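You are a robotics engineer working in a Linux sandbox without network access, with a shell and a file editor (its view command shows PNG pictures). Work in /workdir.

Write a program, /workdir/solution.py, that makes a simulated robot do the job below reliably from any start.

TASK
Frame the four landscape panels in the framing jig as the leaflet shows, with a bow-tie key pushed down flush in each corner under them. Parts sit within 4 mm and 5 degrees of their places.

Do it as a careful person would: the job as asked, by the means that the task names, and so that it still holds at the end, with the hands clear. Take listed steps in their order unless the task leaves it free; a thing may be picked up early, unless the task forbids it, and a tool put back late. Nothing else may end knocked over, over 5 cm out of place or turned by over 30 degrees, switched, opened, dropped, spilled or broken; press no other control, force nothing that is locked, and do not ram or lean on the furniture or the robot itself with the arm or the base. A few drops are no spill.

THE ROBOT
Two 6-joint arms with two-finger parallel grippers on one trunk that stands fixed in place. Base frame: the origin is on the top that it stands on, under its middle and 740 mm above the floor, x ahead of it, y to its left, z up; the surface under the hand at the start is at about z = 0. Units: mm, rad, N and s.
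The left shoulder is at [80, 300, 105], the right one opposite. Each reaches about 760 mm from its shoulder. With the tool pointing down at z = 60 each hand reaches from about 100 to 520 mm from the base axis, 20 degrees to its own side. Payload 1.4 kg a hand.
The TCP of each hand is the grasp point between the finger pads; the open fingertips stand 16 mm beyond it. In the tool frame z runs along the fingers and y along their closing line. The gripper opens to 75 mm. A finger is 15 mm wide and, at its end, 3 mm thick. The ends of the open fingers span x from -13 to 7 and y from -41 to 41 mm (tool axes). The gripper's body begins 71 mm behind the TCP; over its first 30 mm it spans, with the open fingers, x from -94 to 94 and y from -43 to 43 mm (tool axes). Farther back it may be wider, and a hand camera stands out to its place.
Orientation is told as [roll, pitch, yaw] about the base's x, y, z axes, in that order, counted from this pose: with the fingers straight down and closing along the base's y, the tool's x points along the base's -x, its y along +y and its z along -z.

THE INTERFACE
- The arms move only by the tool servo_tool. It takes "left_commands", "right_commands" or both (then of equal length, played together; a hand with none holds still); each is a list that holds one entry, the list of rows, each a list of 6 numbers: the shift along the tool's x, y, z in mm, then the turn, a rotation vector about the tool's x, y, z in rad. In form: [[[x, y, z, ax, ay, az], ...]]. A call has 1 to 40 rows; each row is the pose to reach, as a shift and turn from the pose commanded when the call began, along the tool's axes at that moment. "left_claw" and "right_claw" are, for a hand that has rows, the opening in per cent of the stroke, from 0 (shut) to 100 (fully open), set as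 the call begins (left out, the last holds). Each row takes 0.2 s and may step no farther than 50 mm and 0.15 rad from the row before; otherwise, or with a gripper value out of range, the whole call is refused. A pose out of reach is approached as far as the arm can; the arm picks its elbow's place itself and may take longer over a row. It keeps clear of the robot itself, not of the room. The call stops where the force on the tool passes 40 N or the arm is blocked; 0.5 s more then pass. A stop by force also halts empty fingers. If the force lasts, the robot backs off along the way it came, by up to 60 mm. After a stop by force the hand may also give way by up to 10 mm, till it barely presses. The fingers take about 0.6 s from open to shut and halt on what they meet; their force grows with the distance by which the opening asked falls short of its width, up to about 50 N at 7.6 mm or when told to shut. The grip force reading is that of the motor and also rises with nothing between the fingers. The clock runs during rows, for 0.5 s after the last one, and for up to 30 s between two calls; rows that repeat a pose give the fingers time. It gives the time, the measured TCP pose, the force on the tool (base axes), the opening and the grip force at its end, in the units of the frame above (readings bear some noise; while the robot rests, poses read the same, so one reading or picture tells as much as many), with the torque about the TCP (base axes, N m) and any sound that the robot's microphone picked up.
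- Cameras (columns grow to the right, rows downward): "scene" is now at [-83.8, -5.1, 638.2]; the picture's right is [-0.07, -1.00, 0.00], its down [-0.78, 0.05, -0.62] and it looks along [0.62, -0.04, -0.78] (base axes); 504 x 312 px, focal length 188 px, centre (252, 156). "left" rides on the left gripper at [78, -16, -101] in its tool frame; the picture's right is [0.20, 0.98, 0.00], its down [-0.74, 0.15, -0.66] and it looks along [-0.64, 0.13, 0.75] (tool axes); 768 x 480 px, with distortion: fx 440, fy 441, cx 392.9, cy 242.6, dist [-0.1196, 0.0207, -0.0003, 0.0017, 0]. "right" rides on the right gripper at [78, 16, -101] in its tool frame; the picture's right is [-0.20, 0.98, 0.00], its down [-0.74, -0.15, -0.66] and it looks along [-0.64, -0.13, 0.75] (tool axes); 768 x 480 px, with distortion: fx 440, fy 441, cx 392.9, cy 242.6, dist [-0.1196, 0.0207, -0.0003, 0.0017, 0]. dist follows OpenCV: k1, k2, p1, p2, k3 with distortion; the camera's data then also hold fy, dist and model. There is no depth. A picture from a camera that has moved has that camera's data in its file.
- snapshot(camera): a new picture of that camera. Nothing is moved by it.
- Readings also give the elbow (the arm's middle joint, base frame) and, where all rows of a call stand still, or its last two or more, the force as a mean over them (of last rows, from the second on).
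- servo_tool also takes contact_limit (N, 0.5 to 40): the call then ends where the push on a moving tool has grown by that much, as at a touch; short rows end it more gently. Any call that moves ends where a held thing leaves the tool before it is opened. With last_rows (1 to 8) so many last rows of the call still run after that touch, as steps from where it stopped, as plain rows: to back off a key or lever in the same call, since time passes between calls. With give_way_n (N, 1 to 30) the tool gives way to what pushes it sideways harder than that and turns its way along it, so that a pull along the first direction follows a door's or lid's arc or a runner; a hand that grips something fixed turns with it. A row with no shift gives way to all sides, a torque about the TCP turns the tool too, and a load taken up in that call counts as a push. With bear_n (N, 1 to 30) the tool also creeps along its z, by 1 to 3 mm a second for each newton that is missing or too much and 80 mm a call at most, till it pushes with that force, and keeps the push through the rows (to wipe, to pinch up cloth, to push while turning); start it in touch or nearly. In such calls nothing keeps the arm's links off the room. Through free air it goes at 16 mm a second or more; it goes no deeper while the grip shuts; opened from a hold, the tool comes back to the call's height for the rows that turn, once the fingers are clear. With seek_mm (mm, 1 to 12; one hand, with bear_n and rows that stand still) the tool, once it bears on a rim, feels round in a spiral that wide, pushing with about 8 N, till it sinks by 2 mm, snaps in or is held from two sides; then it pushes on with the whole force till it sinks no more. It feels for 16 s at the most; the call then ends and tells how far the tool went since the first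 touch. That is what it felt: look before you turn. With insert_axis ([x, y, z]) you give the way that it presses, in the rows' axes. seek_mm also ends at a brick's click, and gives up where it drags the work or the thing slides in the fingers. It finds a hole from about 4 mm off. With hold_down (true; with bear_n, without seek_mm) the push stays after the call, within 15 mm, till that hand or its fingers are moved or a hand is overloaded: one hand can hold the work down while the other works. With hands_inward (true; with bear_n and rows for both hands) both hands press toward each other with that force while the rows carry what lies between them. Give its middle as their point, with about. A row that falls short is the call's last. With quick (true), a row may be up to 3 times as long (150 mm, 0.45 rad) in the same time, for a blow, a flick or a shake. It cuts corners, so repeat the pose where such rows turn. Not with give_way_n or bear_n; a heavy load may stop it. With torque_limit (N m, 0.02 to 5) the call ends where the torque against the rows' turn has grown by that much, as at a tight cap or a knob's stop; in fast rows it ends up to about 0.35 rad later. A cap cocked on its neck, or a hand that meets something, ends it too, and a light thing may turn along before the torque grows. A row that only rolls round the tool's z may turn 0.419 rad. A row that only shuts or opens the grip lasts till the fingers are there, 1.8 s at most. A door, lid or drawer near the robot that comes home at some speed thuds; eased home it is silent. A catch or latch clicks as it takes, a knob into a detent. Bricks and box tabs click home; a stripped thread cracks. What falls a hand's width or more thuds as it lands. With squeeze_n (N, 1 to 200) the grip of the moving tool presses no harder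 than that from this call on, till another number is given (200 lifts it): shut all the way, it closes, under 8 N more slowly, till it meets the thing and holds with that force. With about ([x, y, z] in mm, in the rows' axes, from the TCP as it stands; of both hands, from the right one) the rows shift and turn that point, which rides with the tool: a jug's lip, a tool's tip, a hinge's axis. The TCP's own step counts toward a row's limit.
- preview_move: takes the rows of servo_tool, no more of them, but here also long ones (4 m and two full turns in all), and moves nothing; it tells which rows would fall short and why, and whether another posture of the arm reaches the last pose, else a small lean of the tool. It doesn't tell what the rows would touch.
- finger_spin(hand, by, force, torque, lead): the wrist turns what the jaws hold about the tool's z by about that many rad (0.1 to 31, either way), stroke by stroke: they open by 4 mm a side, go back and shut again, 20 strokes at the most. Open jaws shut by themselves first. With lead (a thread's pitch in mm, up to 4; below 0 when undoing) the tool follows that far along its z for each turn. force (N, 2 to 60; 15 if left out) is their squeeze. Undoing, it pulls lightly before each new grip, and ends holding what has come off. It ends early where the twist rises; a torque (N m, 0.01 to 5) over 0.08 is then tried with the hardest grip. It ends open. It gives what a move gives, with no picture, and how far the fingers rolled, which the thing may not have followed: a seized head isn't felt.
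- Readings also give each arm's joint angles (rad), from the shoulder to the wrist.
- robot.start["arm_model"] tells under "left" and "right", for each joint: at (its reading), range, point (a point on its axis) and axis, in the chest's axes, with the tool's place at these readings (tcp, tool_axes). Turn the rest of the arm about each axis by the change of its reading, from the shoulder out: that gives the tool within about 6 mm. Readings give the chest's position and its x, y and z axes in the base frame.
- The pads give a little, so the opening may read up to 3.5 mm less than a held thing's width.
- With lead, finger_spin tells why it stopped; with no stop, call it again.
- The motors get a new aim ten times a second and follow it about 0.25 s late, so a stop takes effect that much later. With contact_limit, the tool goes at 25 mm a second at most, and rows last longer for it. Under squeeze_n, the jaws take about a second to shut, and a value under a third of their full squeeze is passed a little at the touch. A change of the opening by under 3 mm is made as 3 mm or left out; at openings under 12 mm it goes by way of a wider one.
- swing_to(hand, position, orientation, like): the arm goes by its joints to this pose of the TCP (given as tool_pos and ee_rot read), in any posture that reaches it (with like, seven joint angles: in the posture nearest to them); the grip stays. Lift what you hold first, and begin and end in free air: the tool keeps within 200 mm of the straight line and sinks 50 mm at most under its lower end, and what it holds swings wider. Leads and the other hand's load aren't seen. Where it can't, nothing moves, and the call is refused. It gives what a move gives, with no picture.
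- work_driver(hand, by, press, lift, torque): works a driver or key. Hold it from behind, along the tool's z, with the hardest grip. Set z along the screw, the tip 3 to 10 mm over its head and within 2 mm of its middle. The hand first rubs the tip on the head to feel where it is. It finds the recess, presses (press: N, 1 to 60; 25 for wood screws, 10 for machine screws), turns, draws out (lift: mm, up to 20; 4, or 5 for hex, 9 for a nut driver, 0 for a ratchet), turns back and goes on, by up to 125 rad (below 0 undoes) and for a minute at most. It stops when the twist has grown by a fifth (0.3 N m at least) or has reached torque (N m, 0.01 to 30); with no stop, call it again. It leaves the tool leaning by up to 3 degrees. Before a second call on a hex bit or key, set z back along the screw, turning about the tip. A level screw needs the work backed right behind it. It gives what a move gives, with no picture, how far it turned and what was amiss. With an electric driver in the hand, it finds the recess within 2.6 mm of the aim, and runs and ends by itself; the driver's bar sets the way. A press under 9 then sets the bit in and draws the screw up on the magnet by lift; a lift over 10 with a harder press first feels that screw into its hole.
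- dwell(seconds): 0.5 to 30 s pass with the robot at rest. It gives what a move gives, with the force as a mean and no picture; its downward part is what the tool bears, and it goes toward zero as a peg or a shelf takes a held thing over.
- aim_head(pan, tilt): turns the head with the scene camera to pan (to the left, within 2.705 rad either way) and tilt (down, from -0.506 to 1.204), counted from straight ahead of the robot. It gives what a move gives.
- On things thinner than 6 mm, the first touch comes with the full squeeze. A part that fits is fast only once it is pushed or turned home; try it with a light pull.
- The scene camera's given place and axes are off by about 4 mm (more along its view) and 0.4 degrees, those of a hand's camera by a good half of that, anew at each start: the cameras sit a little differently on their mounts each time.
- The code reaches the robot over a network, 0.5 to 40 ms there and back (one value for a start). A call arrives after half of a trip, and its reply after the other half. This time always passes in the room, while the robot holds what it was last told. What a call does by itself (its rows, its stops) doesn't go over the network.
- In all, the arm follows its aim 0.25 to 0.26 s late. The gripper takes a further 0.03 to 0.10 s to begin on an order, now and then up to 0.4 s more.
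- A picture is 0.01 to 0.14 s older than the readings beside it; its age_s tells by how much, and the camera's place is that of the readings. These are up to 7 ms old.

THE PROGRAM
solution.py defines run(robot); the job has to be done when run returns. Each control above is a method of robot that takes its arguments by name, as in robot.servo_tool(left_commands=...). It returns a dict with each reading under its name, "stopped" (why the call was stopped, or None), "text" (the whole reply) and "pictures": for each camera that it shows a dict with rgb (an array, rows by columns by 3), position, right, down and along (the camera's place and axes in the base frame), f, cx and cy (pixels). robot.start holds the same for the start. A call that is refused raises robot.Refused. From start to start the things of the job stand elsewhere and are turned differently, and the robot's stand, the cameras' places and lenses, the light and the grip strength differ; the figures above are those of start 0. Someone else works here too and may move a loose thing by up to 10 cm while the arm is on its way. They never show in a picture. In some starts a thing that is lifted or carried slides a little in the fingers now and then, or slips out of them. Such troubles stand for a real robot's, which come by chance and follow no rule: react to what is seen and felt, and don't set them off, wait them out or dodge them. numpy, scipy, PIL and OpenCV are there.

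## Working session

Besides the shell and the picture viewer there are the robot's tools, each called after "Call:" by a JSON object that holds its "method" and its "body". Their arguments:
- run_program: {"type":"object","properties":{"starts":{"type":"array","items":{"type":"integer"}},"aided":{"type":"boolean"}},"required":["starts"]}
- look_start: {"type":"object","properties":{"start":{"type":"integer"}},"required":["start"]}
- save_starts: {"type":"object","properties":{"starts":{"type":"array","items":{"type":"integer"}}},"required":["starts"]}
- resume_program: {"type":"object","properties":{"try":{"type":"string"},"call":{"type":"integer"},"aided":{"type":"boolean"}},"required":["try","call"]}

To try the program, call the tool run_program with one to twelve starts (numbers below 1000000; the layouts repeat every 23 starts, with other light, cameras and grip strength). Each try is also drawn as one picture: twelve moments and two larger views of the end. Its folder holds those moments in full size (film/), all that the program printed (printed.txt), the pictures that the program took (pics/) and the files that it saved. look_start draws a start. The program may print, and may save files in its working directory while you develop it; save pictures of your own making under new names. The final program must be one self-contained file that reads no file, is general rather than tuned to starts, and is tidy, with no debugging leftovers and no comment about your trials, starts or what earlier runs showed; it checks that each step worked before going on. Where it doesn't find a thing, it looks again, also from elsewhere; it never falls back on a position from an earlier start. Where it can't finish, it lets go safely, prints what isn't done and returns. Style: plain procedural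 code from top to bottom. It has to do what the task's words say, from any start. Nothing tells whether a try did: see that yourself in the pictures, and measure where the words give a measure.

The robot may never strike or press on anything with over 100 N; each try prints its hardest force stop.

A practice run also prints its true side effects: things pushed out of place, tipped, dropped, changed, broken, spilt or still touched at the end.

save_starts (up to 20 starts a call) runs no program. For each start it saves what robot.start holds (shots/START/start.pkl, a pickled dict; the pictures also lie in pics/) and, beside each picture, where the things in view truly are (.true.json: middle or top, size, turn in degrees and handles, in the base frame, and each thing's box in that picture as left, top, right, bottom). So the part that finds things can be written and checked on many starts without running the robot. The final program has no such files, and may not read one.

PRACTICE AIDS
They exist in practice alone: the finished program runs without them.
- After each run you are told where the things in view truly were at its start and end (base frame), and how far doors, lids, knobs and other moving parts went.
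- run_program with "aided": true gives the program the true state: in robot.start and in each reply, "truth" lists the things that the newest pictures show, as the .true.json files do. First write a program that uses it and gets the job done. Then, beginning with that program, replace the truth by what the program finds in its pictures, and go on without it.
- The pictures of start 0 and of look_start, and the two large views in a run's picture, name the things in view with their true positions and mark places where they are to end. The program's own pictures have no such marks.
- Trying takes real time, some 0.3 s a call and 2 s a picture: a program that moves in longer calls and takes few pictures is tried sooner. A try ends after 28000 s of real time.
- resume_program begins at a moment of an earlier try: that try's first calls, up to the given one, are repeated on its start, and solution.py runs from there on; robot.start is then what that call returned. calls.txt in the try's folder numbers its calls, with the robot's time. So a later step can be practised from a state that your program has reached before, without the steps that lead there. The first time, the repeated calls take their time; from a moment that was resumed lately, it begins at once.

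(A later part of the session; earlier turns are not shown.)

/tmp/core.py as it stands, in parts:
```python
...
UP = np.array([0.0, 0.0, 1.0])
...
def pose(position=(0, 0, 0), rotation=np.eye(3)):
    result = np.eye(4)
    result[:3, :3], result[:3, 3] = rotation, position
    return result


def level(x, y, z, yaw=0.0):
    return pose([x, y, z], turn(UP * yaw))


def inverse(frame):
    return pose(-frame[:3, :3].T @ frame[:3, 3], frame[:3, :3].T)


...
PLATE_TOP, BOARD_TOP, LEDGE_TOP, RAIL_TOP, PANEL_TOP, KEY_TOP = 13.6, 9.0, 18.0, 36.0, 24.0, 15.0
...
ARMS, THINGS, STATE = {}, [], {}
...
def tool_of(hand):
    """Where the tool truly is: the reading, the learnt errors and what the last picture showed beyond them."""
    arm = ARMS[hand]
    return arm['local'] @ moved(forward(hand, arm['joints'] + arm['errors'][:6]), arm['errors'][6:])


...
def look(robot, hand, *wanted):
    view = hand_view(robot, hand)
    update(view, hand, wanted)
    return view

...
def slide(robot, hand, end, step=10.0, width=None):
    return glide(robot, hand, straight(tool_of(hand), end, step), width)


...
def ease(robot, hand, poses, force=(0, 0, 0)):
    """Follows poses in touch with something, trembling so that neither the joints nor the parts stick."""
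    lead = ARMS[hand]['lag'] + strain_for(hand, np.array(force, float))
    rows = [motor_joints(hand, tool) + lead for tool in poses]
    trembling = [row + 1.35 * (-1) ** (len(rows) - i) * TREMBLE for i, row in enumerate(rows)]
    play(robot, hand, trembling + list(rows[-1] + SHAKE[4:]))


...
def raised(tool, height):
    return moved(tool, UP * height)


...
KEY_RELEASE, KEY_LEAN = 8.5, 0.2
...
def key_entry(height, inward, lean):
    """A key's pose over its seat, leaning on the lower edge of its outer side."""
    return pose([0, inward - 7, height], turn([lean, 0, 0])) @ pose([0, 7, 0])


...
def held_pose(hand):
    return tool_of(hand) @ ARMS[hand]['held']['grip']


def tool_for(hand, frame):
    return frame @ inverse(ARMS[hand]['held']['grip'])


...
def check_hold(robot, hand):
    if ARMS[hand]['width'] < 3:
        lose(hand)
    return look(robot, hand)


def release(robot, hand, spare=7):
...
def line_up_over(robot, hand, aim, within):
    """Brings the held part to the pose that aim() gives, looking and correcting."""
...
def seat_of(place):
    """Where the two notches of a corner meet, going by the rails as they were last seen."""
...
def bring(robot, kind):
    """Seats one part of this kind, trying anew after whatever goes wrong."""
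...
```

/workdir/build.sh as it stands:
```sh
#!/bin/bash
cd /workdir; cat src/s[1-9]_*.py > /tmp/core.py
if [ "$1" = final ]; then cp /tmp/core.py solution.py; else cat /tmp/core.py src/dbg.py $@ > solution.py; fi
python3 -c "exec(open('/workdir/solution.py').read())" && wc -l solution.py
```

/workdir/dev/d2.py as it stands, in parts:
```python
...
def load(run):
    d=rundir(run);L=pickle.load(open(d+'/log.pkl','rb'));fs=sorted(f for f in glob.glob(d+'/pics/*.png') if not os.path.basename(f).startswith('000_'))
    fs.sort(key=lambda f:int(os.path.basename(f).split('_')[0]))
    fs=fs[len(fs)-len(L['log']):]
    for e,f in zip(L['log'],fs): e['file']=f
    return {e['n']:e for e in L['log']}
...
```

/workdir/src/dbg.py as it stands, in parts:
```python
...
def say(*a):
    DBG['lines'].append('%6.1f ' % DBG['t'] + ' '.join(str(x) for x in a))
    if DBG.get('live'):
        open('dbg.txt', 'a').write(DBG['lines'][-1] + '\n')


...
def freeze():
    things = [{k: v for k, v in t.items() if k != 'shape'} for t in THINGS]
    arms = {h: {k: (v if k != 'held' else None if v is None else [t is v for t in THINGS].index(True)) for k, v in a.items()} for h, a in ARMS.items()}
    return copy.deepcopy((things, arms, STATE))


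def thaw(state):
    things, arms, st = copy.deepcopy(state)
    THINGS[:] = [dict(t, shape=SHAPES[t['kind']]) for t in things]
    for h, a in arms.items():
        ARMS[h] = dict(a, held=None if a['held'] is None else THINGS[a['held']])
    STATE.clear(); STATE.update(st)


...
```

```bash
cd /workdir && cat src/s6_find.py src/s7_hands.py
```

```text
# ---------------------------------------------------------------- finding the parts

COUNTS = dict(jig=1, yellow=1, blue=1, green=1, orange=1, long=2, short=2, board=2, key=4)
LEAST_MERIT = dict(jig=0.15, board=0.12, key=0.3)
LOOKOUTS = [('left', (310, -150)), ('left', (330, 60)), ('left', (330, 260)), ('left', (200, 270)), ('left', (180, 60)),
            ('right', (310, -150)), ('right', (130, -90)), ('right', (330, -420)), ('right', (330, -570)), ('right', (120, -540))]


def missing(kind):
    return COUNTS[kind] - sum(thing['kind'] == kind for thing in THINGS)


def search(view, kind, farthest):
    """Level poses anywhere in the work area at which the picture has the colours of this kind of part."""
    shape = SHAPES[kind]
    size = np.ptp(shape['corners'], axis=0).max()
    step = np.clip(size / 22, 4, 12)
    nodes = np.array([(x, y, 0.0) for x in np.arange(*WORK_AREA[:2], step) for y in np.arange(*WORK_AREA[2:], step)])
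    nodes = nodes[np.linalg.norm(nodes - view['pose'][:3, 3], axis=1) < farthest]
    if kind not in SUPPORTS:
        nodes[:, 2] = floor_at(nodes) if resting('board') else BOARD_TOP
    tiles = (nodes[:, 0] // 200 * 50 + nodes[:, 1] // 200).astype(int)
    period = np.pi if kind in SUPPORTS + ('key',) else 2 * np.pi
    spacing = period / np.ceil(period / min(0.8, 3 * step / size))
    probes, found = np.linspace(0, len(shape['inside']) - 1, 16).astype(int), []
    for yaw in np.arange(0, period - 1e-6, spacing):
        cells = cell_of(view, project(view, (apply(level(0, 0, 0, yaw), shape['inside'][probes]) + nodes[:, None]).astype(np.float32))[0])
        alike = np.stack([likeness(view, shape['colours'][tint])[cells[:, i]] for i, tint in enumerate(shape['inside_tint'][probes])], 1)
        seen = view['open'].ravel()[cells]
        likely = (alike * seen).sum(1) / (seen.sum(1) + 3) > 0.27
        for tile in np.unique(tiles[likely]):
            shifts = nodes[likely & (tiles == tile)]
            middle = shifts.mean(0)
            match, share = colour_match(view, shape, level(*middle, yaw), shifts - middle)
            merit = match * np.sqrt(np.minimum(share + 0.3, 1))
            found += [(merit[i], level(*shifts[i], yaw)) for i in np.argsort(-merit)[:40 if kind == 'key' else 2]]
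    tried = []
    for merit, frame in sorted(found, key=lambda entry: -entry[0]):
        if len(tried) < 9 and merit > 0.1 and not any(
                distance(frame, other) < max(size / 5, 20) and (kind == 'key' or abs(wrap(yaw_of(frame) - yaw_of(other))) < 0.6) for other in tried):
            tried.append(frame)
    return [scan(view, shape, frame, 1.5 * step, spacing) for frame in tried]


def leaning(kind, frame, rotation):
    """The part turned about its middle, with its lowest corner on the floor there."""
    corners = SHAPES[kind]['corners']
    middle = apply(frame, [0, 0, corners[:, 2].max() / 2])
    frame = moved(frame, twist=turn_of(frame[:3, :3] @ rotation @ frame[:3, :3].T), about=middle)
    corners = apply(frame, corners)
    return raised(frame, (floor_at(corners) - corners[:, 2]).min(initial=99, where=corners[:, 2] < corners[:, 2].min() + 1))


def examine(view, kind, frame, closely):
    """The part as it best fits the picture about this pose; seen closely, it may also lean or lie on its side."""
    shape, trials = SHAPES[kind], [(0, frame)]
    if closely and kind == 'key':
        trials = [(lean, leaning(kind, frame, turn(UP * yaw) @ turn(twist)))
                  for lean, twist, turns in ((0, [0, 0, 0], 12), (0, [np.pi / 2, 0, 0], 12), (1, [0.7, 0, 0], 24), (1, [0, 0.7, 0], 24))
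                  for yaw in np.arange(turns) * np.pi / 12]
    elif closely and kind in RAIL_HALF:
        trials += [(1, leaning(kind, frame, turn(twist))) for twist in ([0.3, 0, 0], [-0.3, 0, 0], [0.15, 0, 0], [-0.15, 0, 0], [0, 0.07, 0], [0, -0.07, 0])]
    shifts, ranked, results = grid(4, 2), [], []
    for lean, trial in trials:
        match = colour_match(view, shape, trial, shifts)[0]
        ranked.append((match.max() - 0.03 * lean, lean, moved(trial, shifts[match.argmax()])))
    for _, lean, trial in sorted(ranked, key=lambda entry: -entry[0])[:8]:
        size = np.ptp(shape['corners'], axis=0)
        give = np.r_[4, 4, 0.5 + 2 * lean, [(0.003, 3 / size[1])[lean]] * 2, max(4 / size.max(), 0.04)]
        thing = dict(kind=kind, shape=shape, pose=trial)
        fit_alone(view, thing, give, reaches=(6, 4, 3, 3, 2, 2) if closely else (3, 2, 2, 1.5))
        match, share = (value[0] for value in colour_match(view, shape, thing['pose'], np.zeros((1, 3))))
        fit = 1.7 * thing['agreement'] ** 1.5 if kind == 'key' else 0.4 + thing['agreement']
        results.append((match * np.sqrt(min(share + 0.3, 1)) * fit * (1 - 0.1 * lean), share, thing['pose']))
    return max(results, key=lambda entry: entry[0])


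def upright(kind, frame):
    """A key is alike either way up; this is the pose with its top upward."""
    if kind == 'key' and frame[2, 2] < 0:
        return frame @ pose([0, 0, KEY_TOP], turn([np.pi, 0, 0]))
    return frame


def candidates(view, kinds, closely):
    """Kinds and poses worth examining. What looks like one kind of rail may be the other, or lie the other way round."""
    found = sorted(((kind,) + entry for kind in kinds for entry in search(view, kind, 480 if closely else 2000)), key=lambda entry: -entry[2])
    if kinds[0] not in RAIL_HALF:
        return found[:4 if closely and kinds[0] != 'key' else 7]
    seeds, chosen = [], []
    for kind, frame, match in found:
        if match > 0.35 and len(seeds) < 5 and all(distance(frame, seed) > 65 for seed in seeds):
            seeds.append(frame)
            variants = [(other,) + scan(view, SHAPES[other], frame @ level(along, 0, 0, flip), 24, 0.08)
                        for other, flip in itertools.product(kinds, (0, np.pi))
                        for along in {end * (RAIL_HALF[kind] - RAIL_HALF[other]) for end in (1, -1)}]
            chosen += sorted(variants, key=lambda entry: -entry[2])[:3]
    return chosen


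def adopt(view, kinds, closely):
    """Adds the parts of these kinds that the picture shows and that are not known yet."""
    found = [(kind,) + examine(view, kind, frame, closely) for kind, frame, _ in candidates(view, kinds, closely)]
    for kind, merit, share, frame in sorted(found, key=lambda entry: -entry[1]):
        body = apply(frame, SHAPES[kind]['inside'])
        overlap = max([(gap_to(placed_planes(other['shape'], other['pose']), body) < 2).mean() for other in resting()
                       if (other['kind'] == 'board') == (kind == 'board')] + [0])
        if merit < LEAST_MERIT.get(kind, 0.5) or overlap > 0.25 or share < (0.6 if closely else 0.2):
            continue
        if not missing(kind):
            weakest = min(resting(kind), key=lambda other: other['merit'])
            if kind != 'key' or weakest['placed'] or weakest['merit'] > merit - 0.05:
                continue
            forget(weakest)
        tilt = 0.0005 if kind in SUPPORTS else 0.2 if kind == 'key' and tilt_of(frame) > 0.1 else 0.04
        spread, height = 7 if closely else 15, 0.05 if kind in SUPPORTS else 2.5
        thing = add_thing(kind, upright(kind, frame), [spread, spread, height, tilt, tilt, 0.1 if kind == 'key' else 0.04])
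        thing.update(merit=merit, seen=closely)
        if kind != 'board':
            cover(view, solids_of(thing), 1)


def take_stock(view, closely):
    """Adds whatever the picture shows of the parts that are not known."""
    view = dict(view)
    for thing in resting():
        if thing['kind'] != 'board':
            cover(view, solids_of(thing)[thing['kind'] == 'jig' and not missing('board'):], 1)
    for kinds in [('jig',)] + [(kind,) for kind in PANEL_ORDER] + [tuple(RAIL_HALF), ('board',), ('key',)]:
        doubtful = kinds[0] == 'key' and any(key['merit'] < 0.45 for key in resting('key'))
        if (doubtful or any(map(missing, kinds))) and (kinds[0] not in SUPPORTS if closely else kinds[0] != 'key'):
            adopt(view, kinds, closely)


def survey(robot, pan=-0.17, tilt=1.02):
    """Finds the larger parts with the head camera."""
    for hand in SIDE:
        if not ARMS[hand]['parked']:
            park(robot, hand)
    note_reading(robot.aim_head(pan=pan, tilt=tilt))
    take_stock(scene_view(robot.snapshot(camera='scene')['pictures']['scene']), False)


def review(view):
    """Forgets the parts that should show in this picture and do not, and finds those that are not known."""
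    for thing in resting():
        near = np.linalg.norm(middle_of(thing) - view['pose'][:3, 3]) < 400
        if thing['kind'] not in SUPPORTS and not thing['seen'] and not thing['placed'] and near and match_of(view, thing)[1] > 0.7:
            forget(thing)
    take_stock(view, True)


def inspect(robot, hand, point):
    tool = vantage(hand, point)
    if tool is not None:
        travel(robot, hand, tool, 75)
        review(look(robot, hand))


# ---------------------------------------------------------------- picking up and putting down

def held_pose(hand):
    return tool_of(hand) @ ARMS[hand]['held']['grip']


def tool_for(hand, frame):
    return frame @ inverse(ARMS[hand]['held']['grip'])


def hover_for(hand, tool):
    hover = hover_over(hand, tool, load_of(hand))
    if hover is None:
        raise Trouble('the %s hand cannot get over its aim' % hand)
    return hover


def approach(robot, plan):
    """Brings the open hand over the part and looks at it. Tells whether it lies as the plan supposed."""
    hand, part, grip = plan['hand'], plan['part'], plan['option']['grip']
    before = part['pose']
    travel(robot, hand, hover_for(hand, before @ inverse(grip)), max(plan['opening'], 50))
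    view = look(robot, hand, part)
    if not part['seen']:
        forget(part)
        review(view)
        STATE['lost_at'] = before[:3, 3]
        return False
    shift = change(before, part['pose'])
    return np.linalg.norm(shift[:3]) < 15 and np.linalg.norm(shift[3:]) < 0.2


def close_on(robot, hand, part, option):
    """Shuts the fingers on a part that has just been seen between them."""
    arm, tips = ARMS[hand], np.array([0, 0, FINGER_TIP])
    opening, error = arm['width'], inverse(tool_of(hand)) @ part['pose'] @ inverse(option['grip'])
    set_fingers(robot, hand, 0)
    if not option['span'] - 4 < arm['width'] < option['span'] + 1.5:
        set_fingers(robot, hand, opening)
        loosen(part, [4, 4, 1, 0.03, 0.03, 0.1])
        raise Trouble('the grip on the %s part missed' % part['kind'])
    part['grip'] = moved(option['grip'], (apply(error, tips) - tips) * [1, 0, 1], turn_of(error) * [0, 1, 0], tips)
    arm['held'], part['span'], part['placed'] = part, option['span'], False


def pick(robot, plan):
    hand, part, option = plan['hand'], plan['part'], plan['option']
    undo = inverse(option['grip'])
    rise_by = apply(part['pose'], part['shape']['corners'])[:, 2].max() - tips_of(part['pose'] @ undo)[2] + 11
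    slide(robot, hand, raised(part['pose'] @ undo, rise_by + 3), 15, plan['opening'])
    for _ in range(3):
        settle(robot, hand, raised(part['pose'] @ undo, rise_by), 1.2, 2)
        look(robot, hand, part)
        if not part['seen']:
            raise Trouble('the %s part cannot be seen from close by' % part['kind'])
        if distance(tool_of(hand), raised(part['pose'] @ undo, rise_by)) < 2.2:
            break
    slide(robot, hand, part['pose'] @ undo, 7)
    if part['kind'] == 'key':
        settle(robot, hand, part['pose'] @ undo, 0.7, 2)
    look(robot, hand, part)
    close_on(robot, hand, part, option)
    rise(robot, hand)
    check_hold(robot, hand)


def check_hold(robot, hand):
    if ARMS[hand]['width'] < 3:
        lose(hand)
    return look(robot, hand)


def release(robot, hand, spare=7):
    arm = ARMS[hand]
    part = arm['held']
    put(part, held_pose(hand), [1.5, 1.5, 1, 0.02, 0.02, 0.02])
    set_fingers(robot, hand, part['span'] + spare)
    arm['held'] = None
    return part


def set_down(robot, hand, goal):
    """Leaves the held part on the table or a board."""
    travel(robot, hand, hover_for(hand, tool_for(hand, goal)))
    check_hold(robot, hand)
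    settle(robot, hand, tool_for(hand, raised(goal, 10)), 2, 2)
    slide(robot, hand, tool_for(hand, raised(goal, -1.0)), 5)
    part = release(robot, hand, 9)
    put(part, goal, [3, 3, 1, 0.03, 0.03, 0.06])
    rise(robot, hand)
    review(look(robot, hand, part))


def line_up_over(robot, hand, aim, within):
    """Brings the held part to the pose that aim() gives, looking and correcting."""
    for _ in range(5):
        settle(robot, hand, tool_for(hand, aim()), within)
        check_hold(robot, hand)
        miss = change(held_pose(hand), aim())
        if np.linalg.norm(miss[:2]) < 1.3 * within and abs(miss[2]) < 1.5 and abs(miss[5]) < 0.015:
            break


def put_aside(robot, hand):
    """Leaves the held part at a free place, or else where it came from."""
    part = ARMS[hand]['held']
    way = [(hand, dict(grip=part['grip'], span=part['span'], cost=0))]
    places = sorted(free_places(part), key=lambda frame: distance(frame, held_pose(hand)))
    set_down(robot, hand, next((frame for frame in places if ways_at(part, frame, False, way)), part['pose']))


def recover(robot):
    """After a mishap: both hands up and empty, with nothing dropped from a height."""
    for hand, arm in ARMS.items():
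        for attempt in range(3):
            try:
                if arm['held'] is not None and attempt == 2:
                    slide(robot, hand, raised(tool_of(hand), PLATE_TOP - held_pose(hand)[2, 3]), 5)
                    release(robot, hand)
                rise(robot, hand)
                if arm['held'] is not None:
                    check_hold(robot, hand)
                    put_aside(robot, hand)
                break
            except Trouble as trouble:
                print(trouble)
```

```bash
cd /workdir && cat src/s8_task.py src/dbg.py
```

```text
# ---------------------------------------------------------------- the three kinds of joint

def seat_rail(robot, hand, place, option):
    """Lowers the rail between the blocks, sets it against its stops and centres it along them."""
    kind = ARMS[hand]['held']['kind']

    def at(inward, height):
        return jig()['pose'] @ place @ pose([0, inward, height])

    def path(*stops):
        tools = [tool_of(hand)] + [tool_for(hand, at(*stop[:2])) for stop in stops]
        return [tool for a, b, stop in zip(tools, tools[1:], stops) for tool in straight(a, b, stop[2])]
    if kind == 'long':
        line_up_over(robot, hand, lambda: at(2.5, 22), 1.0)
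        glide(robot, hand, path((2.5, 3, 6)))
    else:
        line_up_over(robot, hand, lambda: at(-2.5, 44), 0.8)
        glide(robot, hand, path((-2.5, 16, 7)))
        ease(robot, hand, path((-0.3, 14, 1.5), (0, 3, 2.5)))
    check_hold(robot, hand)
    if offset_of(held_pose(hand), place)[2] > 7:
        raise Trouble('the %s rail does not go down between the blocks' % kind)
    for _ in range(4):
        ease(robot, hand, path((-1, 1.5, 1.5)), -0.8 * at(0, 0)[:3, 1])
        ease(robot, hand, path((-1, -1.5, 1.5)), -0.8 * at(0, 0)[:3, 1])
        rail = release(robot, hand, 20)
        look(robot, hand, rail)
        miss = offset_of(rail['pose'], place)
        if not rail['seen'] or abs(miss[0]) < 0.5 and abs(miss[1]) + 100 * abs(miss[5]) < 1.0:
            break
        close_on(robot, hand, rail, option)
    if ARMS[hand]['held'] is not None:
        release(robot, hand, 20)
    return rail


def seat_of(place):
    """Where the two notches of a corner meet, going by the rails as they were last seen."""
    nominal, halves = jig()['pose'] @ place, []
    for rail in resting(*RAIL_HALF):
        inset = NOTCH_AT / 2 ** 0.5
        ends = apply(rail['pose'], [(end * (RAIL_HALF[rail['kind']] - inset), inset - 24, LEDGE_TOP - KEY_TOP) for end in (1, -1)])
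        halves += [end for end in ends if np.linalg.norm(end - nominal[:3, 3]) < 8]
    return pose(np.mean(halves, axis=0), nominal[:3, :3]) if len(halves) == 2 else nominal


def insert_key(robot, hand, place):
    """Dips the key's outer edge into the notches, slides it to their side, and rights it on the way down."""
    key = ARMS[hand]['held']
    if (inverse(seat_of(place)) @ held_pose(hand))[0, 0] < 0:
        key['grip'] = key['grip'] @ level(0, 0, 0, np.pi)

    def path(first, last, rows):
        return [tool_for(hand, seat_of(place) @ key_entry(*stop)) for stop in np.linspace(first, last, rows + 1)[1:]]
    over, dipped, aside, upright = (KEY_TOP + 4, 2, KEY_LEAN), (KEY_TOP - 2.5, 2, KEY_LEAN), (KEY_TOP - 4, -1.5, KEY_LEAN), (KEY_RELEASE - 2, -0.5, 0)
    for _ in range(4):
        line_up_over(robot, hand, lambda: seat_of(place) @ key_entry(*over), 0.5)
        ease(robot, hand, path(over, dipped, 4))
        ease(robot, hand, path(dipped, aside, 4))
        ease(robot, hand, path(aside, upright, 8))
        check_hold(robot, hand)
        if (inverse(seat_of(place)) @ held_pose(hand))[2, 3] < KEY_TOP - 3.5:
            return release(robot, hand, 6)
        slide(robot, hand, raised(tool_of(hand), 9), 4)
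    raise Trouble('the key does not go into its notches')


def seat_key(robot, hand, place, option):
    key = insert_key(robot, hand, place)
    tool = tool_of(hand)
    tips = apply(tool, [(x, 0, FINGER_TIP) for x in (-5.8, 6.1)])
    contact = apply(seat_of(place), [0, 0, KEY_TOP]) - np.average(tips, axis=0, weights=np.exp(-tips[:, 2] + tips[0, 2]))
    slide(robot, hand, raised(tool, 14), 5)
    set_fingers(robot, hand, 13)
    look(robot, hand)
    settle(robot, hand, moved(tool, contact + 12 * UP), 1.0)
    ease(robot, hand, straight(tool_of(hand), moved(tool, contact), 3))
    ease(robot, hand, [moved(tool, contact)], -10 * UP)
    ease(robot, hand, [moved(tool, contact)])
    put(key, seat_of(place), [0.3, 0.3, 0.3, 0.01, 0.01, 0.01])
    return key


def seat_panel(robot, hand, place, option):
    """Lowers the panel onto the pointed pegs, which centre it."""
    def at(height):
        return jig()['pose'] @ place @ pose([0, 0, height])
    for _ in range(3):
        line_up_over(robot, hand, lambda: at(20), 0.8)
        ease(robot, hand, straight(tool_of(hand), tool_for(hand, at(-2.5)), 3))
        check_hold(robot, hand)
        if offset_of(held_pose(hand), place)[2] < 3:
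            return release(robot, hand, 7)
        slide(robot, hand, raised(tool_of(hand), 12), 4)
    raise Trouble('the panel does not go down on its pegs')


# ---------------------------------------------------------------- the job

def find(robot, kind):
    """Looks for a part where it was last, then with the head camera, then all over the table."""
    def found():
        return any(not part['placed'] for part in resting(kind))
    point = STATE.pop('lost_at', None)
    if point is not None:
        hand = min(SIDE, key=lambda hand: np.linalg.norm(point - arm_base(hand)))
        inspect(robot, hand, point)
    if not found() and kind != 'key':
        survey(robot)
    for hand, spot in LOOKOUTS:
        if not found():
            inspect(robot, hand, spot)
    if not found():
        raise Trouble('no %s part can be found' % kind)


def advance(robot, kind):
    """Makes one move of a part of this kind. Tells whether that has seated it."""
    if all(part['placed'] for part in resting(kind)):
        find(robot, kind)
    taken = [part['place'] for part in resting(kind) if part['placed']]
    places = [place for place in places_for(kind) if all(distance(place, other) > 20 for other in taken)]
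    goals = [raised(jig()['pose'] @ place, KEY_RELEASE if kind == 'key' else 0) for place in places]
    loose = [part for part in resting(kind) if not part['placed']]
    plan = plan_move(loose, goals)
    if plan is None:
        STATE['lost_at'] = loose[0]['pose'][:3, 3]
        for part in loose:
            forget(part)
        raise Trouble('there is no way to move the %s part as it seems to lie' % kind)
    hand = plan['hand']
    if not approach(robot, plan):
        return False
    pick(robot, plan)
    if not plan['final']:
        set_down(robot, hand, plan['goal'])
        return False
    place = min(places, key=lambda place: distance(jig()['pose'] @ place, plan['goal']))
    travel(robot, hand, hover_for(hand, tool_for(hand, plan['goal'])))
    check_hold(robot, hand)
    part = (seat_rail if kind in RAIL_HALF else seat_key if kind == 'key' else seat_panel)(robot, hand, place, plan['option'])
    part['placed'], part['place'] = True, place
    rise(robot, hand)
    set_fingers(robot, hand, 75)
    look(robot, hand, part)
    return True


def bring(robot, kind):
    """Seats one part of this kind, trying anew after whatever goes wrong."""
    for _ in range(10):
        try:
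            if advance(robot, kind):
                return
        except Trouble as trouble:
            print(trouble)
            recover(robot)
    raise Trouble('a %s part could not be placed' % kind)


def run(robot):
    begin(robot)
    for hand in SIDE:
        park(robot, hand)
        calibrate_mount(robot, hand)
    survey(robot)
    for hand, spot in LOOKOUTS:
        inspect(robot, hand, spot)
    for kind in ('long', 'long', 'short', 'short') + ('key',) * 4 + PANEL_ORDER:
        bring(robot, kind)
    for hand in SIDE:
        park(robot, hand)

# ================================================================ practice hooks
import pickle, time, copy, traceback
np.set_printoptions(precision=2, suppress=True, linewidth=220)
DBG = dict(n=0, t=0.0, truth=None, log=[], lines=[], t0=time.time())
KIND = {'framing': 'jig', 'long': 'long', 'short': 'short', 'bow-tie': 'key', 'moulding': 'board', 'picture': 'board',
        'green': 'green', 'yellow': 'yellow', 'orange': 'orange', 'blue': 'blue'}


def say(*a):
    DBG['lines'].append('%6.1f ' % DBG['t'] + ' '.join(str(x) for x in a))
    if DBG.get('live'):
        open('dbg.txt', 'a').write(DBG['lines'][-1] + '\n')


def six(d):
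    return '[' + ' '.join('%.1f' % v for v in np.asarray(d) * [1, 1, 1, 57.3, 57.3, 57.3]) + ']'


def rel(a, b):
    d = inverse(a) @ b
    return six(np.r_[d[:3, 3], turn_of(d)])


def freeze():
    things = [{k: v for k, v in t.items() if k != 'shape'} for t in THINGS]
    arms = {h: {k: (v if k != 'held' else None if v is None else [t is v for t in THINGS].index(True)) for k, v in a.items()} for h, a in ARMS.items()}
    return copy.deepcopy((things, arms, STATE))


def thaw(state):
    things, arms, st = copy.deepcopy(state)
    THINGS[:] = [dict(t, shape=SHAPES[t['kind']]) for t in things]
    for h, a in arms.items():
        ARMS[h] = dict(a, held=None if a['held'] is None else THINGS[a['held']])
    STATE.clear(); STATE.update(st)


def overlay(view, things, scale=1, colours=None):
    im = np.array(Image.fromarray(view['image'].clip(0, 255).astype(np.uint8)).resize((view['image'].shape[1] * scale, view['image'].shape[0] * scale), Image.BICUBIC))
    v = dict(view, open=np.ones_like(view['open']))
    v['open'][[0, -1]] = False; v['open'][:, [0, -1]] = False
    for i, t in enumerate(things):
        p, _ = edge_points(v if t.get('inhand') else view, apply(t['pose'], t['shape']['edges']), stack_planes([placed_planes(u['shape'], u['pose']) for u in things]), 0.8)
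        u = ((project(view, p)[0] + .5) * scale).astype(int)
        im[u[:, 1].clip(0, im.shape[0] - 1), u[:, 0].clip(0, im.shape[1] - 1)] = (0, 255, 255) if t.get('inhand') else (255, 0, 255) if t.get('seen', True) else (255, 255, 0)
    return im


class Spy:
    def __init__(self, robot):
        self.robot, self.start, self.Refused = robot, robot.start, robot.Refused
        self.calls = 0

    def __getattr__(self, name):
        def call(**kw):
            if name == 'snapshot':
                before = freeze()
            r = getattr(self.robot, name)(**kw)
            self.calls += 1
            DBG['t'] = r.get('t', DBG['t'])
            if name == 'snapshot':
                DBG['truth'] = r.get('truth')
                DBG['n'] = self.calls
                pic = r['pictures'][kw['camera']]
                DBG['log'].append(dict(n=self.calls, camera=kw['camera'], state=before, pic={k: v for k, v in pic.items() if k != 'rgb'}, truth=r.get('truth')))
            elif r.get('stopped'):
                say('STOP', r['stopped'])
            DBG['reply'] = r if name != 'snapshot' else DBG.get('reply')
            return r
        return call


def wrap_fn(name, after):
    inner = globals()[name]

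    def outer(*a, **k):
        r = inner(*a, **k)
        after(r, *a, **k)
        return r
    globals()[name] = outer


def nearest_place(t):
    places = places_for(t['kind'])
    return min((jig()['pose'] @ p @ f for p in places for f in ([np.eye(4)] if t['kind'] != 'key' else [np.eye(4), level(0, 0, 0, np.pi)])), key=lambda p: distance(p, t['pose']) + abs(wrap(yaw_of(p) - yaw_of(t['pose']))))


def after_look(view, robot, hand, *wanted):
    arm = ARMS[hand]
    things = resting()
    txt = ' '.join('%s%.2f' % (t['kind'][:2], t['agreement']) for t in things if t.get('seen'))
    tool = tool_of(hand)
    loc = change(inverse(arm['local']) @ tool, tool)
    if arm['held'] is not None:
        t = dict(arm['held'], pose=held_pose(hand), inhand=True)
        things = things + [t]
        txt += ' | held %.2f' % t.get('agreement', -1)
        if distance(nearest_place(t), t['pose']) < 70:
            txt += ' off' + rel(nearest_place(t), t['pose'])
    for t in wanted:
        if distance(nearest_place(t), t['pose']) < 12:
            txt += ' | off' + rel(nearest_place(t), t['pose'])
    say('look', DBG['n'], hand[0], 'loc' + six(loc), txt)
    Image.fromarray(overlay(view, things)[::-1, ::-1]).save('dbg_%03d.jpg' % DBG['n'], quality=90)


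def after_survey(r, robot, *a):
    say('survey', DBG['n'], ' '.join('%s(%.0f,%.0f,%.0f)' % (t['kind'][:2], *t['pose'][:2, 3], np.degrees(yaw_of(t['pose']))) for t in THINGS))


def after_plan(p, *a):
    if p:
        g = inverse(p['option']['grip'])
        say('PLAN', p['part']['kind'], p['part']['pose'][:2, 3].round(), p['hand'], 'final' if p['final'] else 'relay', p['goal'][:2, 3].round(), 'pitch %.0f' % np.degrees(np.arccos(-g[2, 2])), 'cost %.1f' % p['cost'], 'open', p['opening'])


def after_pick(r, robot, plan):
    say('picked', 'w', ARMS[plan['hand']]['width'], 'grip err', six(change(inverse(plan['option']['grip']), inverse(plan['part']['grip']))))


def after_ease(r, robot, hand, poses, force=None):
    t = ARMS[hand]['held']
    if t is not None:
        t = dict(t, pose=held_pose(hand))
        say('   ease', rel(nearest_place(t), t['pose']), 'aim', rel(nearest_place(t), poses[-1] @ t['grip']), 'F', np.array(DBG['reply'][hand + '_force']))
    else:
        say('   ease', six(change(poses[-1] @ pose([0, 0, 15]), tool_of(hand) @ pose([0, 0, 15]))), 'F', np.array(DBG['reply'][hand + '_force']))


def checkpoint(r, robot, kind):
    say('DONE', kind, 'call', robot.calls)
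    pickle.dump(freeze(), open('state_%d.pkl' % robot.calls, 'wb'))


def say_print(*a, real=print):
    say('PRINT', *a)
    if a and str(a[0]).startswith(('sim', 'Not', 'The')):
        real(*a)


wrap_fn('ease', after_ease)
wrap_fn('bring', checkpoint)
wrap_fn('look', after_look)
wrap_fn('survey', after_survey)
wrap_fn('plan_move', after_plan)
wrap_fn('pick', after_pick)
wrap_fn('calibrate_mount', lambda r, robot, hand: say('mount', hand, r, six(change(camera_mount(hand), ARMS[hand]['mount']))))
real_run = run


def run(robot):
    import faulthandler
    faulthandler.dump_traceback_later(globals().get('WATCHDOG', 1500), exit=True, file=open('hang.txt', 'w'))
    spy = Spy(robot)
    globals()['print'] = say_print
    DBG['live'] = True
    try:
        (globals().get('experiment') or real_run)(spy)
    except Exception:
        say(' | '.join(l.strip() for l in traceback.format_exc().splitlines() if not l.strip().startswith(('~','^','Trace')))[-420:].replace('File "solution.py", ',''))
        print('The run crashed', DBG['lines'][-1])
    for h, a in ARMS.items():
        say(h, 'errors', np.degrees(a['errors'][:6]), a['errors'][6:])
    DBG['live'] = False
    pickle.dump(dict(log=DBG['log'], final=freeze()), open('log.pkl', 'wb'))
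    open('dbg.txt', 'w').write('\n'.join(DBG['lines']) + '\n')
    faulthandler.cancel_dump_traceback_later()
    print('sim %.0f s, real %.0f s, calls %d' % (DBG['t'], time.time() - DBG['t0'], spy.calls))
```

```bash
cd /workdir && ls runs | tail -8 && cat dev/log.sh && cat dev/mj.py && ls runs/018_start28 | head -80 && W=220 dev/log.sh 018_start28 330 700
```

```text
013_start24
014_start25
015_start25
016_start25
017_start24
017_start28
018_start24
018_start28
#!/bin/bash
# usage: log.sh RUN [from_t] [to_t]
cat /workdir/runs/$1*/dbg.txt | awk -v a=${2:-0} -v b=${3:-99999} '$1>=a && $1<=b' | sed -E 's/loc\[[^]]*\] //; s/(ye|bl|gr|or|bo)[01]\.[0-9]+ ?//g; s/ +/ /g' | cut -c1-${W:-170}
import sys,glob
from PIL import Image,ImageDraw
run,cols,scale=sys.argv[1],int(sys.argv[2]),float(sys.argv[3]);d=glob.glob(f'/workdir/runs/{run}*')[0]
fs=sorted(glob.glob(d+'/dbg_*.jpg'));num=lambda f:int(f.split('_')[-1][:-4])
sel=[];crop=None
for a in sys.argv[4:]:
    if a.startswith('c'): crop=tuple(map(int,a[1:].split(',')))
    elif '-' in a: lo,hi=map(int,a.split('-'));sel+=[f for f in fs if lo<=num(f)<=hi]
    else: sel+=[f for f in fs if num(f)==int(a)]
fs=sel or fs
w,h=(768,480) if crop is None else (crop[2]-crop[0],crop[3]-crop[1]);w,h=int(w*scale),int(h*scale)
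W=Image.new('RGB',(w*cols,h*((len(fs)+cols-1)//cols)))
for i,f in enumerate(fs):
    im=Image.open(f);im=(im.crop(crop) if crop else im).resize((w,h),Image.LANCZOS);ImageDraw.Draw(im).text((4,h-14),str(num(f)),fill=(0,255,0));W.paste(im,((i%cols)*w,(i//cols)*h))
W.save('/workdir/pics/m1.png')
calls.txt
dbg.txt
dbg_008.jpg
dbg_010.jpg
dbg_012.jpg
dbg_014.jpg
dbg_016.jpg
dbg_019.jpg
dbg_021.jpg
dbg_023.jpg
dbg_025.jpg
dbg_027.jpg
dbg_029.jpg
dbg_033.jpg
dbg_035.jpg
dbg_038.jpg
dbg_040.jpg
dbg_044.jpg
dbg_046.jpg
dbg_050.jpg
dbg_055.jpg
dbg_060.jpg
dbg_063.jpg
dbg_065.jpg
dbg_069.jpg
dbg_071.jpg
dbg_074.jpg
dbg_076.jpg
dbg_080.jpg
dbg_082.jpg
dbg_086.jpg
dbg_089.jpg
dbg_092.jpg
dbg_095.jpg
dbg_097.jpg
dbg_100.jpg
dbg_102.jpg
dbg_106.jpg
dbg_109.jpg
dbg_113.jpg
dbg_118.jpg
dbg_123.jpg
dbg_128.jpg
dbg_133.jpg
dbg_136.jpg
dbg_140.jpg
dbg_142.jpg
dbg_144.jpg
dbg_147.jpg
dbg_150.jpg
dbg_154.jpg
dbg_156.jpg
dbg_159.jpg
dbg_163.jpg
dbg_168.jpg
dbg_171.jpg
dbg_173.jpg
dbg_177.jpg
dbg_181.jpg
dbg_184.jpg
dbg_186.jpg
dbg_189.jpg
dbg_193.jpg
dbg_197.jpg
dbg_201.jpg
dbg_205.jpg
dbg_209.jpg
dbg_213.jpg
dbg_222.jpg
dbg_225.jpg
dbg_229.jpg
dbg_233.jpg
dbg_236.jpg
dbg_238.jpg
dbg_242.jpg
dbg_246.jpg
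dbg_250.jpg
dbg_253.jpg
dbg_257.jpg
dbg_261.jpg
 331.6 look 189 r ji0.63 lo0.89 sh0.93 sh0.71 lo0.92 | held 0.77 off[-0.8 1.4 20.8 12.2 -0.0 -0.2]
 339.7 look 193 r ji0.68 lo0.87 sh0.93 sh0.69 lo0.90 | held 0.76 off[-0.9 3.3 21.1 11.3 -0.3 -0.1]
 347.7 look 197 r ji0.65 lo0.88 sh0.92 sh0.77 lo0.92 | held 0.76 off[-0.2 3.9 21.1 11.3 -0.2 -0.0]
 355.8 look 201 r ji0.70 lo0.89 sh0.92 sh0.73 lo0.91 | held 0.75 off[-0.3 3.9 21.6 11.7 -0.3 -0.4]
 363.8 look 205 r ji0.66 lo0.89 sh0.90 sh0.75 lo0.92 | held 0.80 off[-0.2 2.3 21.0 11.4 -0.3 -0.2]
 366.7 ease [-0.8 2.5 15.2 11.5 -0.1 0.0] aim [-0.6 2.2 14.6 11.5 -0.0 -0.0] F [-0.3 0.9 -0.9]
 369.3 ease [0.4 -0.8 14.1 11.5 -0.2 0.0] aim [-0.6 -1.3 13.1 11.5 -0.0 -0.0] F [-0.1 -0.4 -0.2]
 372.6 ease [-0.3 -1.2 11.4 -0.2 -0.1 0.2] aim [-0.6 -0.1 7.2 0.0 0.0 -0.0] F [0.7 0.1 2.9]
 372.6 look 209 r ji0.73 lo0.84 sh0.79 sh0.80 | held 0.56 off[0.1 -1.4 11.3 -1.1 -0.2 0.1]
 376.5 look 213 r ji0.77 lo0.87 sh0.88 sh0.88 ke0.78
 387.7 ease [11.2 6.7 8.0 1.6 -2.8 0.0] F [1. 1.4 9.3]
 389.6 ease [11.7 6.4 7.3 1.8 -2.7 0.3] F [ 1.8 1.4 20.2]
 391.6 ease [12.0 6.0 7.6 1.8 -2.8 0.2] F [ 1.5 1.6 11.9]
 394.3 look 222 r ji0.78 lo0.86 sh0.90 lo0.93 | off[-0.7 0.7 0.7 0.0 0.0 0.0]
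 394.3 DONE key call 222
 394.3 PLAN key [217. 333.] left final [251. -38.] pitch 9 cost 1.1 open 42
 406.4 look 225 l ke0.84 ke0.72
 413.0 look 229 l ke0.74 ke0.60
 419.6 look 233 l ke0.72 ke0.61
 422.7 look 236 l ke0.74 | held 0.62
 422.7 picked w 22.7 grip err [0.1 -0.9 0.3 0.4 -0.1 -0.0]
 426.4 look 238 l ji0.80 lo0.91 sh0.88 sh0.91 lo0.91 | held 0.64 off[0.7 -2.5 53.4 -0.3 -0.0 -0.2]
 435.5 look 242 l sh0.93 sh0.90 lo0.90 | held 0.58 off[-1.0 2.7 19.7 13.2 0.8 0.2]
 443.8 look 246 l ji0.85 lo0.92 sh0.92 sh0.87 lo0.92 | held 0.61 off[1.6 4.5 22.1 12.4 -0.5 0.3]
 451.9 look 250 l ji0.82 lo0.93 sh0.94 sh0.87 lo0.92 | held 0.63 off[0.9 3.1 21.1 11.5 -0.1 0.2]
 457.5 look 253 l ji0.85 lo0.94 sh0.95 sh0.86 lo0.92 | held 0.64 off[-0.4 3.2 21.1 11.4 0.1 -0.1]
 465.5 look 257 l ji0.84 lo0.94 sh0.94 sh0.89 lo0.92 | held 0.63 off[0.8 2.8 20.9 11.5 0.0 0.1]
 468.6 ease [-0.8 1.2 15.6 11.3 0.0 -0.1] aim [0.2 2.7 14.7 11.5 -0.0 -0.0] F [-0.9 0.1 0. ]
 471.1 ease [0.1 1.3 15.1 12.0 0.1 0.1] aim [0.2 -0.8 13.2 11.5 -0.0 -0.0] F [ 2.8 -5. 2.3]
 474.5 ease [0.6 -1.5 13.6 0.4 0.0 -0.2] aim [0.2 0.3 7.3 0.0 0.0 -0.0] F [-3.3 4.2 -0.9]
 474.5 look 261 l ji0.77 lo0.92 sh0.84 sh0.83 lo0.84 | held 0.49 off[1.5 -1.1 13.6 0.1 0.2 -0.4]
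 484.7 look 266 l ji0.82 lo0.92 sh0.94 sh0.88 lo0.92 | held 0.62 off[0.0 2.8 20.3 11.3 0.2 0.1]
 487.8 ease [0.7 3.2 15.4 11.8 -0.1 -0.2] aim [0.3 2.7 14.7 11.5 -0.0 -0.0] F [-0.5 1.6 -0.3]
 490.4 ease [1.5 2.5 14.3 11.8 -0.2 -0.4] aim [0.3 -0.8 13.2 11.5 -0.0 -0.0] F [ 2.3 -2.5 0.9]
 493.7 ease [1.3 -0.3 13.2 0.5 0.1 -0.3] aim [0.3 0.3 7.3 -0.0 -0.0 0.0] F [ 0.5 -1.4 1.3]
 493.7 look 270 l ji0.76 lo0.87 sh0.86 sh0.85 lo0.85 | held 0.52 off[1.0 0.6 13.4 0.2 0.1 -0.3]
 503.7 look 275 l ji0.83 lo0.93 sh0.93 sh0.79 lo0.92 | held 0.61 off[-0.4 1.9 20.9 11.2 0.1 0.1]
 511.9 look 279 l ji0.85 lo0.93 sh0.93 lo0.91 | held 0.62 off[1.2 3.4 21.2 11.9 -0.2 -0.1]
 520.2 look 283 l ji0.84 lo0.93 sh0.95 lo0.92 | held 0.64 off[0.7 2.3 22.4 11.6 0.0 0.2]
 523.4 ease [0.9 2.9 15.8 11.8 -0.1 0.2] aim [0.3 2.7 14.8 11.5 0.0 0.0] F [ 0.1 1.4 -0.6]
 525.9 ease [0.2 2.4 14.9 12.2 -0.1 0.4] aim [0.3 -0.8 13.3 11.5 0.0 0.0] F [-1.1 1.8 -0.7]
 529.3 ease [1.1 0.6 13.4 0.6 0.0 0.0] aim [0.3 0.3 7.4 -0.0 -0.0 0.0] F [-1.4 0.9 -0.1]
 529.3 look 287 l ji0.78 lo0.91 sh0.87 sh0.79 lo0.85 | held 0.51 off[1.3 0.9 12.9 -1.8 0.1 -0.3]
 539.3 look 292 l ji0.86 lo0.92 sh0.92 lo0.94 | held 0.63 off[0.5 1.8 22.9 12.9 -0.2 -0.2]
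 547.6 look 296 l ji0.85 lo0.92 sh0.91 lo0.89 | held 0.59 off[-0.8 2.3 21.5 11.6 0.2 0.3]
 555.9 look 300 l ji0.84 lo0.91 sh0.92 lo0.91 | held 0.59 off[0.5 2.4 20.9 11.3 0.0 -0.2]
 559.0 ease [-0.1 5.0 17.0 12.0 -0.0 0.1] aim [0.3 2.6 14.8 11.5 -0.0 -0.0] F [ 2.1 -4.2 0.8]
 561.5 ease [0.1 1.7 14.9 11.7 0.0 0.3] aim [0.3 -0.9 13.3 11.5 -0.0 -0.0] F [ 1.5 -1.4 -0.1]
 564.9 ease [0.6 0.3 12.8 0.6 0.0 0.0] aim [0.3 0.3 7.4 -0.0 0.0 -0.0] F [-0.2 0.4 2.7]
 564.9 look 304 l ji0.75 lo0.88 sh0.86 lo0.86 | held 0.56 off[0.5 0.7 13.3 0.4 0.2 -0.1]
 566.6 PRINT the key does not go into its notches
 567.6 look 307 l ji0.80 lo0.91 sh0.90 lo0.93 | held 0.62 off[1.6 2.3 51.5 -1.7 0.5 -0.1]
 572.8 look 309 l | held 0.61
 580.0 look 314 l ke0.74
 580.0 PLAN key [162. -50.] right final [ 388. -263.] pitch 9 cost 0.0 open 42
 595.7 look 317 r ji0.70 lo0.93 sh0.84 lo0.88 ke0.69
 602.5 look 321 r ji0.66 lo0.93 ke0.65
 609.2 look 325 r ji0.58 lo0.91 ke0.64
 612.4 look 328 r ji0.71 lo0.88 sh0.88 lo0.83 | held 0.72
 612.4 picked w 23.0 grip err [-0.3 0.3 0.3 1.0 -0.5 -0.2]
 615.5 look 330 r sh0.90 lo0.89 | held 0.60 off[-0.6 0.9 52.0 -3.0 -0.2 -0.4]
 624.5 look 334 r sh0.85 lo0.87 | held 0.74 off[0.1 2.2 18.7 12.0 -0.2 -0.2]
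 632.5 look 338 r sh0.86 lo0.83 | held 0.74 off[-0.9 2.2 20.3 12.0 -0.2 -0.1]
 637.9 look 341 r sh0.88 lo0.83 | held 0.71 off[-1.1 2.3 19.8 11.4 -0.2 0.2]
 640.7 ease [-1.5 2.9 14.1 11.5 -0.2 -0.0] aim [-1.1 2.8 13.9 11.5 0.0 0.0] F [ 1.1 0.3 -0.1]
 643.3 ease [-0.6 1.1 15.8 11.7 -0.3 0.2] aim [-1.1 -0.7 12.4 11.5 0.0 0.0] F [-2.8 -0.1 -0.7]
 646.6 ease [-0.5 1.7 12.4 0.4 -0.5 0.0] aim [-1.1 0.5 6.5 -0.0 0.0 0.0] F [-0.1 -0.6 0.3]
 646.6 look 345 r sh0.89 lo0.86 | held 0.72 off[-1.5 1.9 12.7 -0.3 -0.3 -0.1]
 656.5 look 350 r sh0.88 lo0.88 | held 0.77 off[-0.5 3.4 19.0 12.2 0.4 0.2]
 664.6 look 354 r lo0.88 | held 0.80 off[0.1 2.9 20.7 11.8 0.0 -0.1]
 670.1 look 357 r sh0.90 lo0.87 | held 0.77 off[-0.1 2.4 20.3 11.7 0.1 -0.2]
 672.9 ease [-0.4 1.8 15.2 11.2 -0.2 0.0] aim [-0.7 2.6 13.9 11.5 0.0 0.0] F [-0.3 1.4 0.6]
 675.5 ease [0.6 1.7 14.3 11.5 -0.4 0.1] aim [-0.7 -0.9 12.4 11.5 0.0 0.0] F [1.2 0.2 0.4]
 678.9 ease [0.5 2.0 12.0 0.3 -0.6 -0.0] aim [-0.7 0.2 6.5 0.0 -0.0 -0.0] F [0.2 0.3 4.2]
 678.9 look 361 r sh0.89 lo0.89 | held 0.74 off[-0.5 1.5 12.4 -0.5 -0.4 -0.3]
 688.8 look 366 r sh0.88 lo0.87 | held 0.77 off[0.2 1.1 19.4 12.2 0.0 0.1]
 694.2 look 369 r sh0.90 lo0.83 | held 0.74 off[-1.0 2.5 20.2 11.3 -0.3 -0.3]
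 697.0 ease [-1.0 2.6 14.8 11.5 -0.2 0.2] aim [-0.8 2.8 13.8 11.5 0.0 0.0] F [-2.1 0.1 -0.5]
 699.6 ease [-0.6 -0.1 14.5 11.4 -0.2 0.3] aim [-0.8 -0.7 12.3 11.5 0.0 0.0] F [-0.8 0.7 0.5]
```

```bash
cd /workdir && python3 dev/mj.py 018_start28 3 1.5 205 209 213 222 261 345 c230,130,560,400 && ls runs/018_start28/film runs/018_start28/pics | head -30; ls runs/018_start24 | grep -v dbg_; ls runs/*.png 2>/dev/null | tail -3
```

```text
runs/018_start28/film:
00_0s.png
01_53s.png
02_98s.png
03_160s.png
04_228s.png
05_321s.png
06_447s.png
07_622s.png
08_809s.png
09_1001s.png
10_1174s.png
11_1346s.png

runs/018_start28/pics:
000_left.json
000_left.png
000_right.json
000_right.png
000_scene.json
000_scene.png
002_left.json
002_left.png
005_right.json
005_right.png
007_scene.json
007_scene.png
010_left.json
010_left.png
012_left.json
calls.txt
dbg.txt
film
film.png
hang.txt
log.pkl
pics
printed.txt
solution.py
state_109.pkl
state_147.pkl
state_212.pkl
state_314.pkl
state_368.pkl
state_73.pkl
```

View /workdir/pics/m1.png

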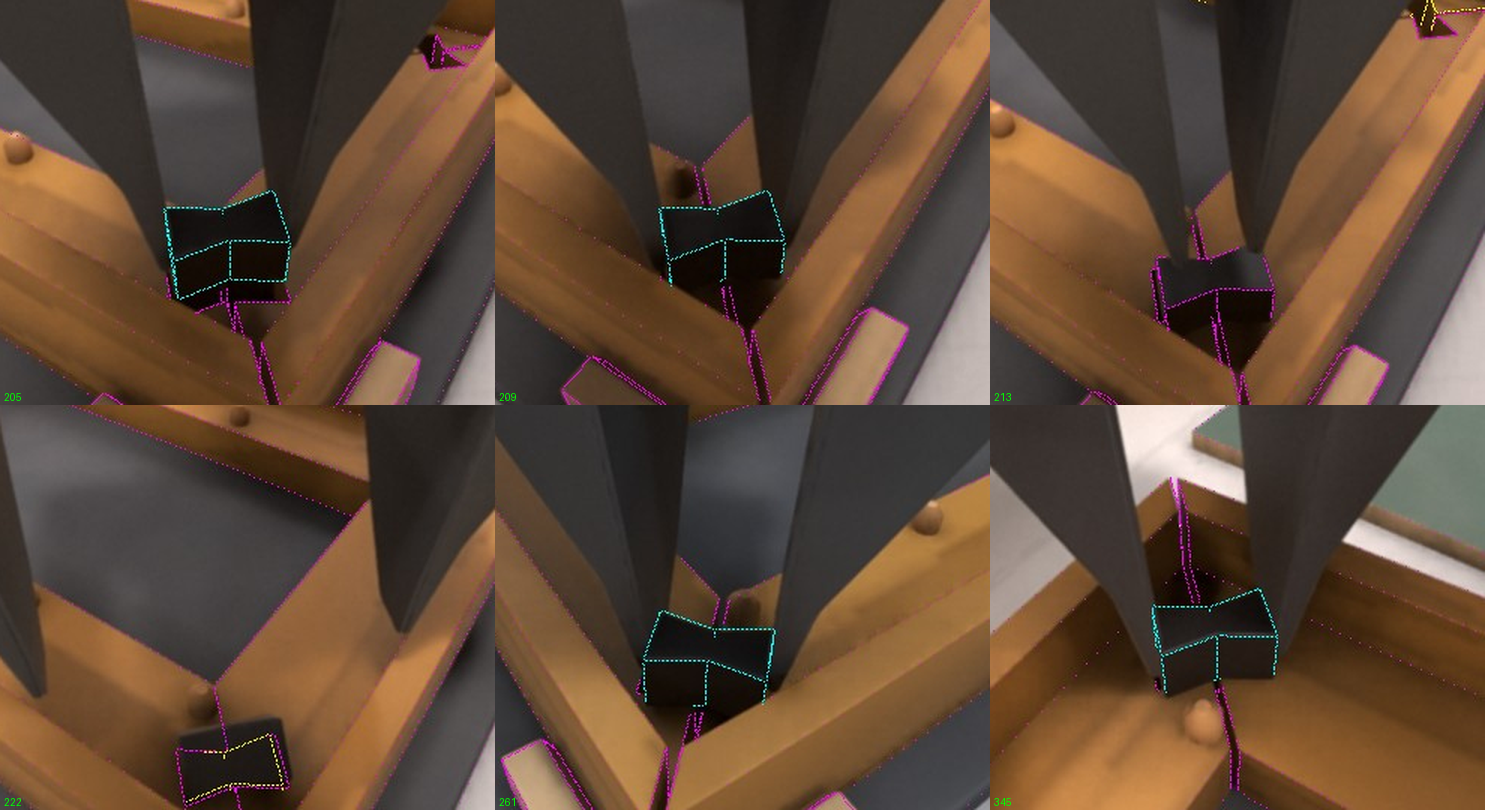

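```bash
cd /workdir && cat > dev/e20.py <<'EOF'

WATCHDOG = 600
def experiment(robot):
    thaw(pickle.load(open('/workdir/runs/018_start28/state_171.pkl', 'rb')))

    def insert(robot, hand, place):
        key = ARMS[hand]['held']
        if (inverse(seat_of(place)) @ held_pose(hand))[0, 0] < 0:
            key['grip'] = key['grip'] @ level(0, 0, 0, np.pi)

        def path(first, last, rows):
            return [tool_for(hand, seat_of(place) @ key_entry(*stop)) for stop in np.linspace(first, last, rows + 1)[1:]]
        over, dipped, aside, upright = (KEY_TOP + 4, 2, KEY_LEAN), (KEY_TOP - 2.5, 2, KEY_LEAN), (KEY_TOP - 4, -1.5, KEY_LEAN), (KEY_TOP - 4, -0.5, 0)
        line_up_over(robot, hand, lambda: seat_of(place) @ key_entry(*over), 0.8)
        ease(robot, hand, path(over, dipped, 4))
        ease(robot, hand, path(dipped, aside, 4))
        ease(robot, hand, path(aside, upright, 8))
        check_hold(robot, hand)
        pickle.dump(freeze(), open('state_%d.pkl' % robot.calls, 'wb'))
        for force in (2, 4, 7, 10, 14, 18, 22, 26, 30):
            z = (inverse(seat_of(place)) @ held_pose(hand))[2, 3]
            say('force', force, 'z', z)
            if z < 7.6:
                break
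            ease(robot, hand, [tool_for(hand, seat_of(place) @ pose([0, 0, z - 0.5]))] * 2, -force * UP)
            check_hold(robot, hand)
        z = (inverse(seat_of(place)) @ held_pose(hand))[2, 3]
        ease(robot, hand, [tool_for(hand, seat_of(place) @ pose([0, 0, z]))] * 2)
        check_hold(robot, hand)
        key = release(robot, hand, 6)
        look(robot, hand, key)
        slide(robot, hand, raised(tool_of(hand), 14), 5)
        look(robot, hand, key)
        pickle.dump(freeze(), open('state_%d.pkl' % robot.calls, 'wb'))
        return key
    globals()['seat_key'] = lambda robot, hand, place, option: insert(robot, hand, place)
    bring(robot, 'key')
    bring(robot, 'key')
EOF
./build.sh dev/e20.py; sed -n 168,174p runs/018_start28/calls.txt | cut -c1-150
```

```text
1856 solution.py
168 298.6 s snapshot
169 299.8 s servo_tool
170 301.3 s servo_tool
171 301.4 s snapshot
172 305.1 s servo_tool
173 305.1 s snapshot
174 306.4 s servo_tool
```

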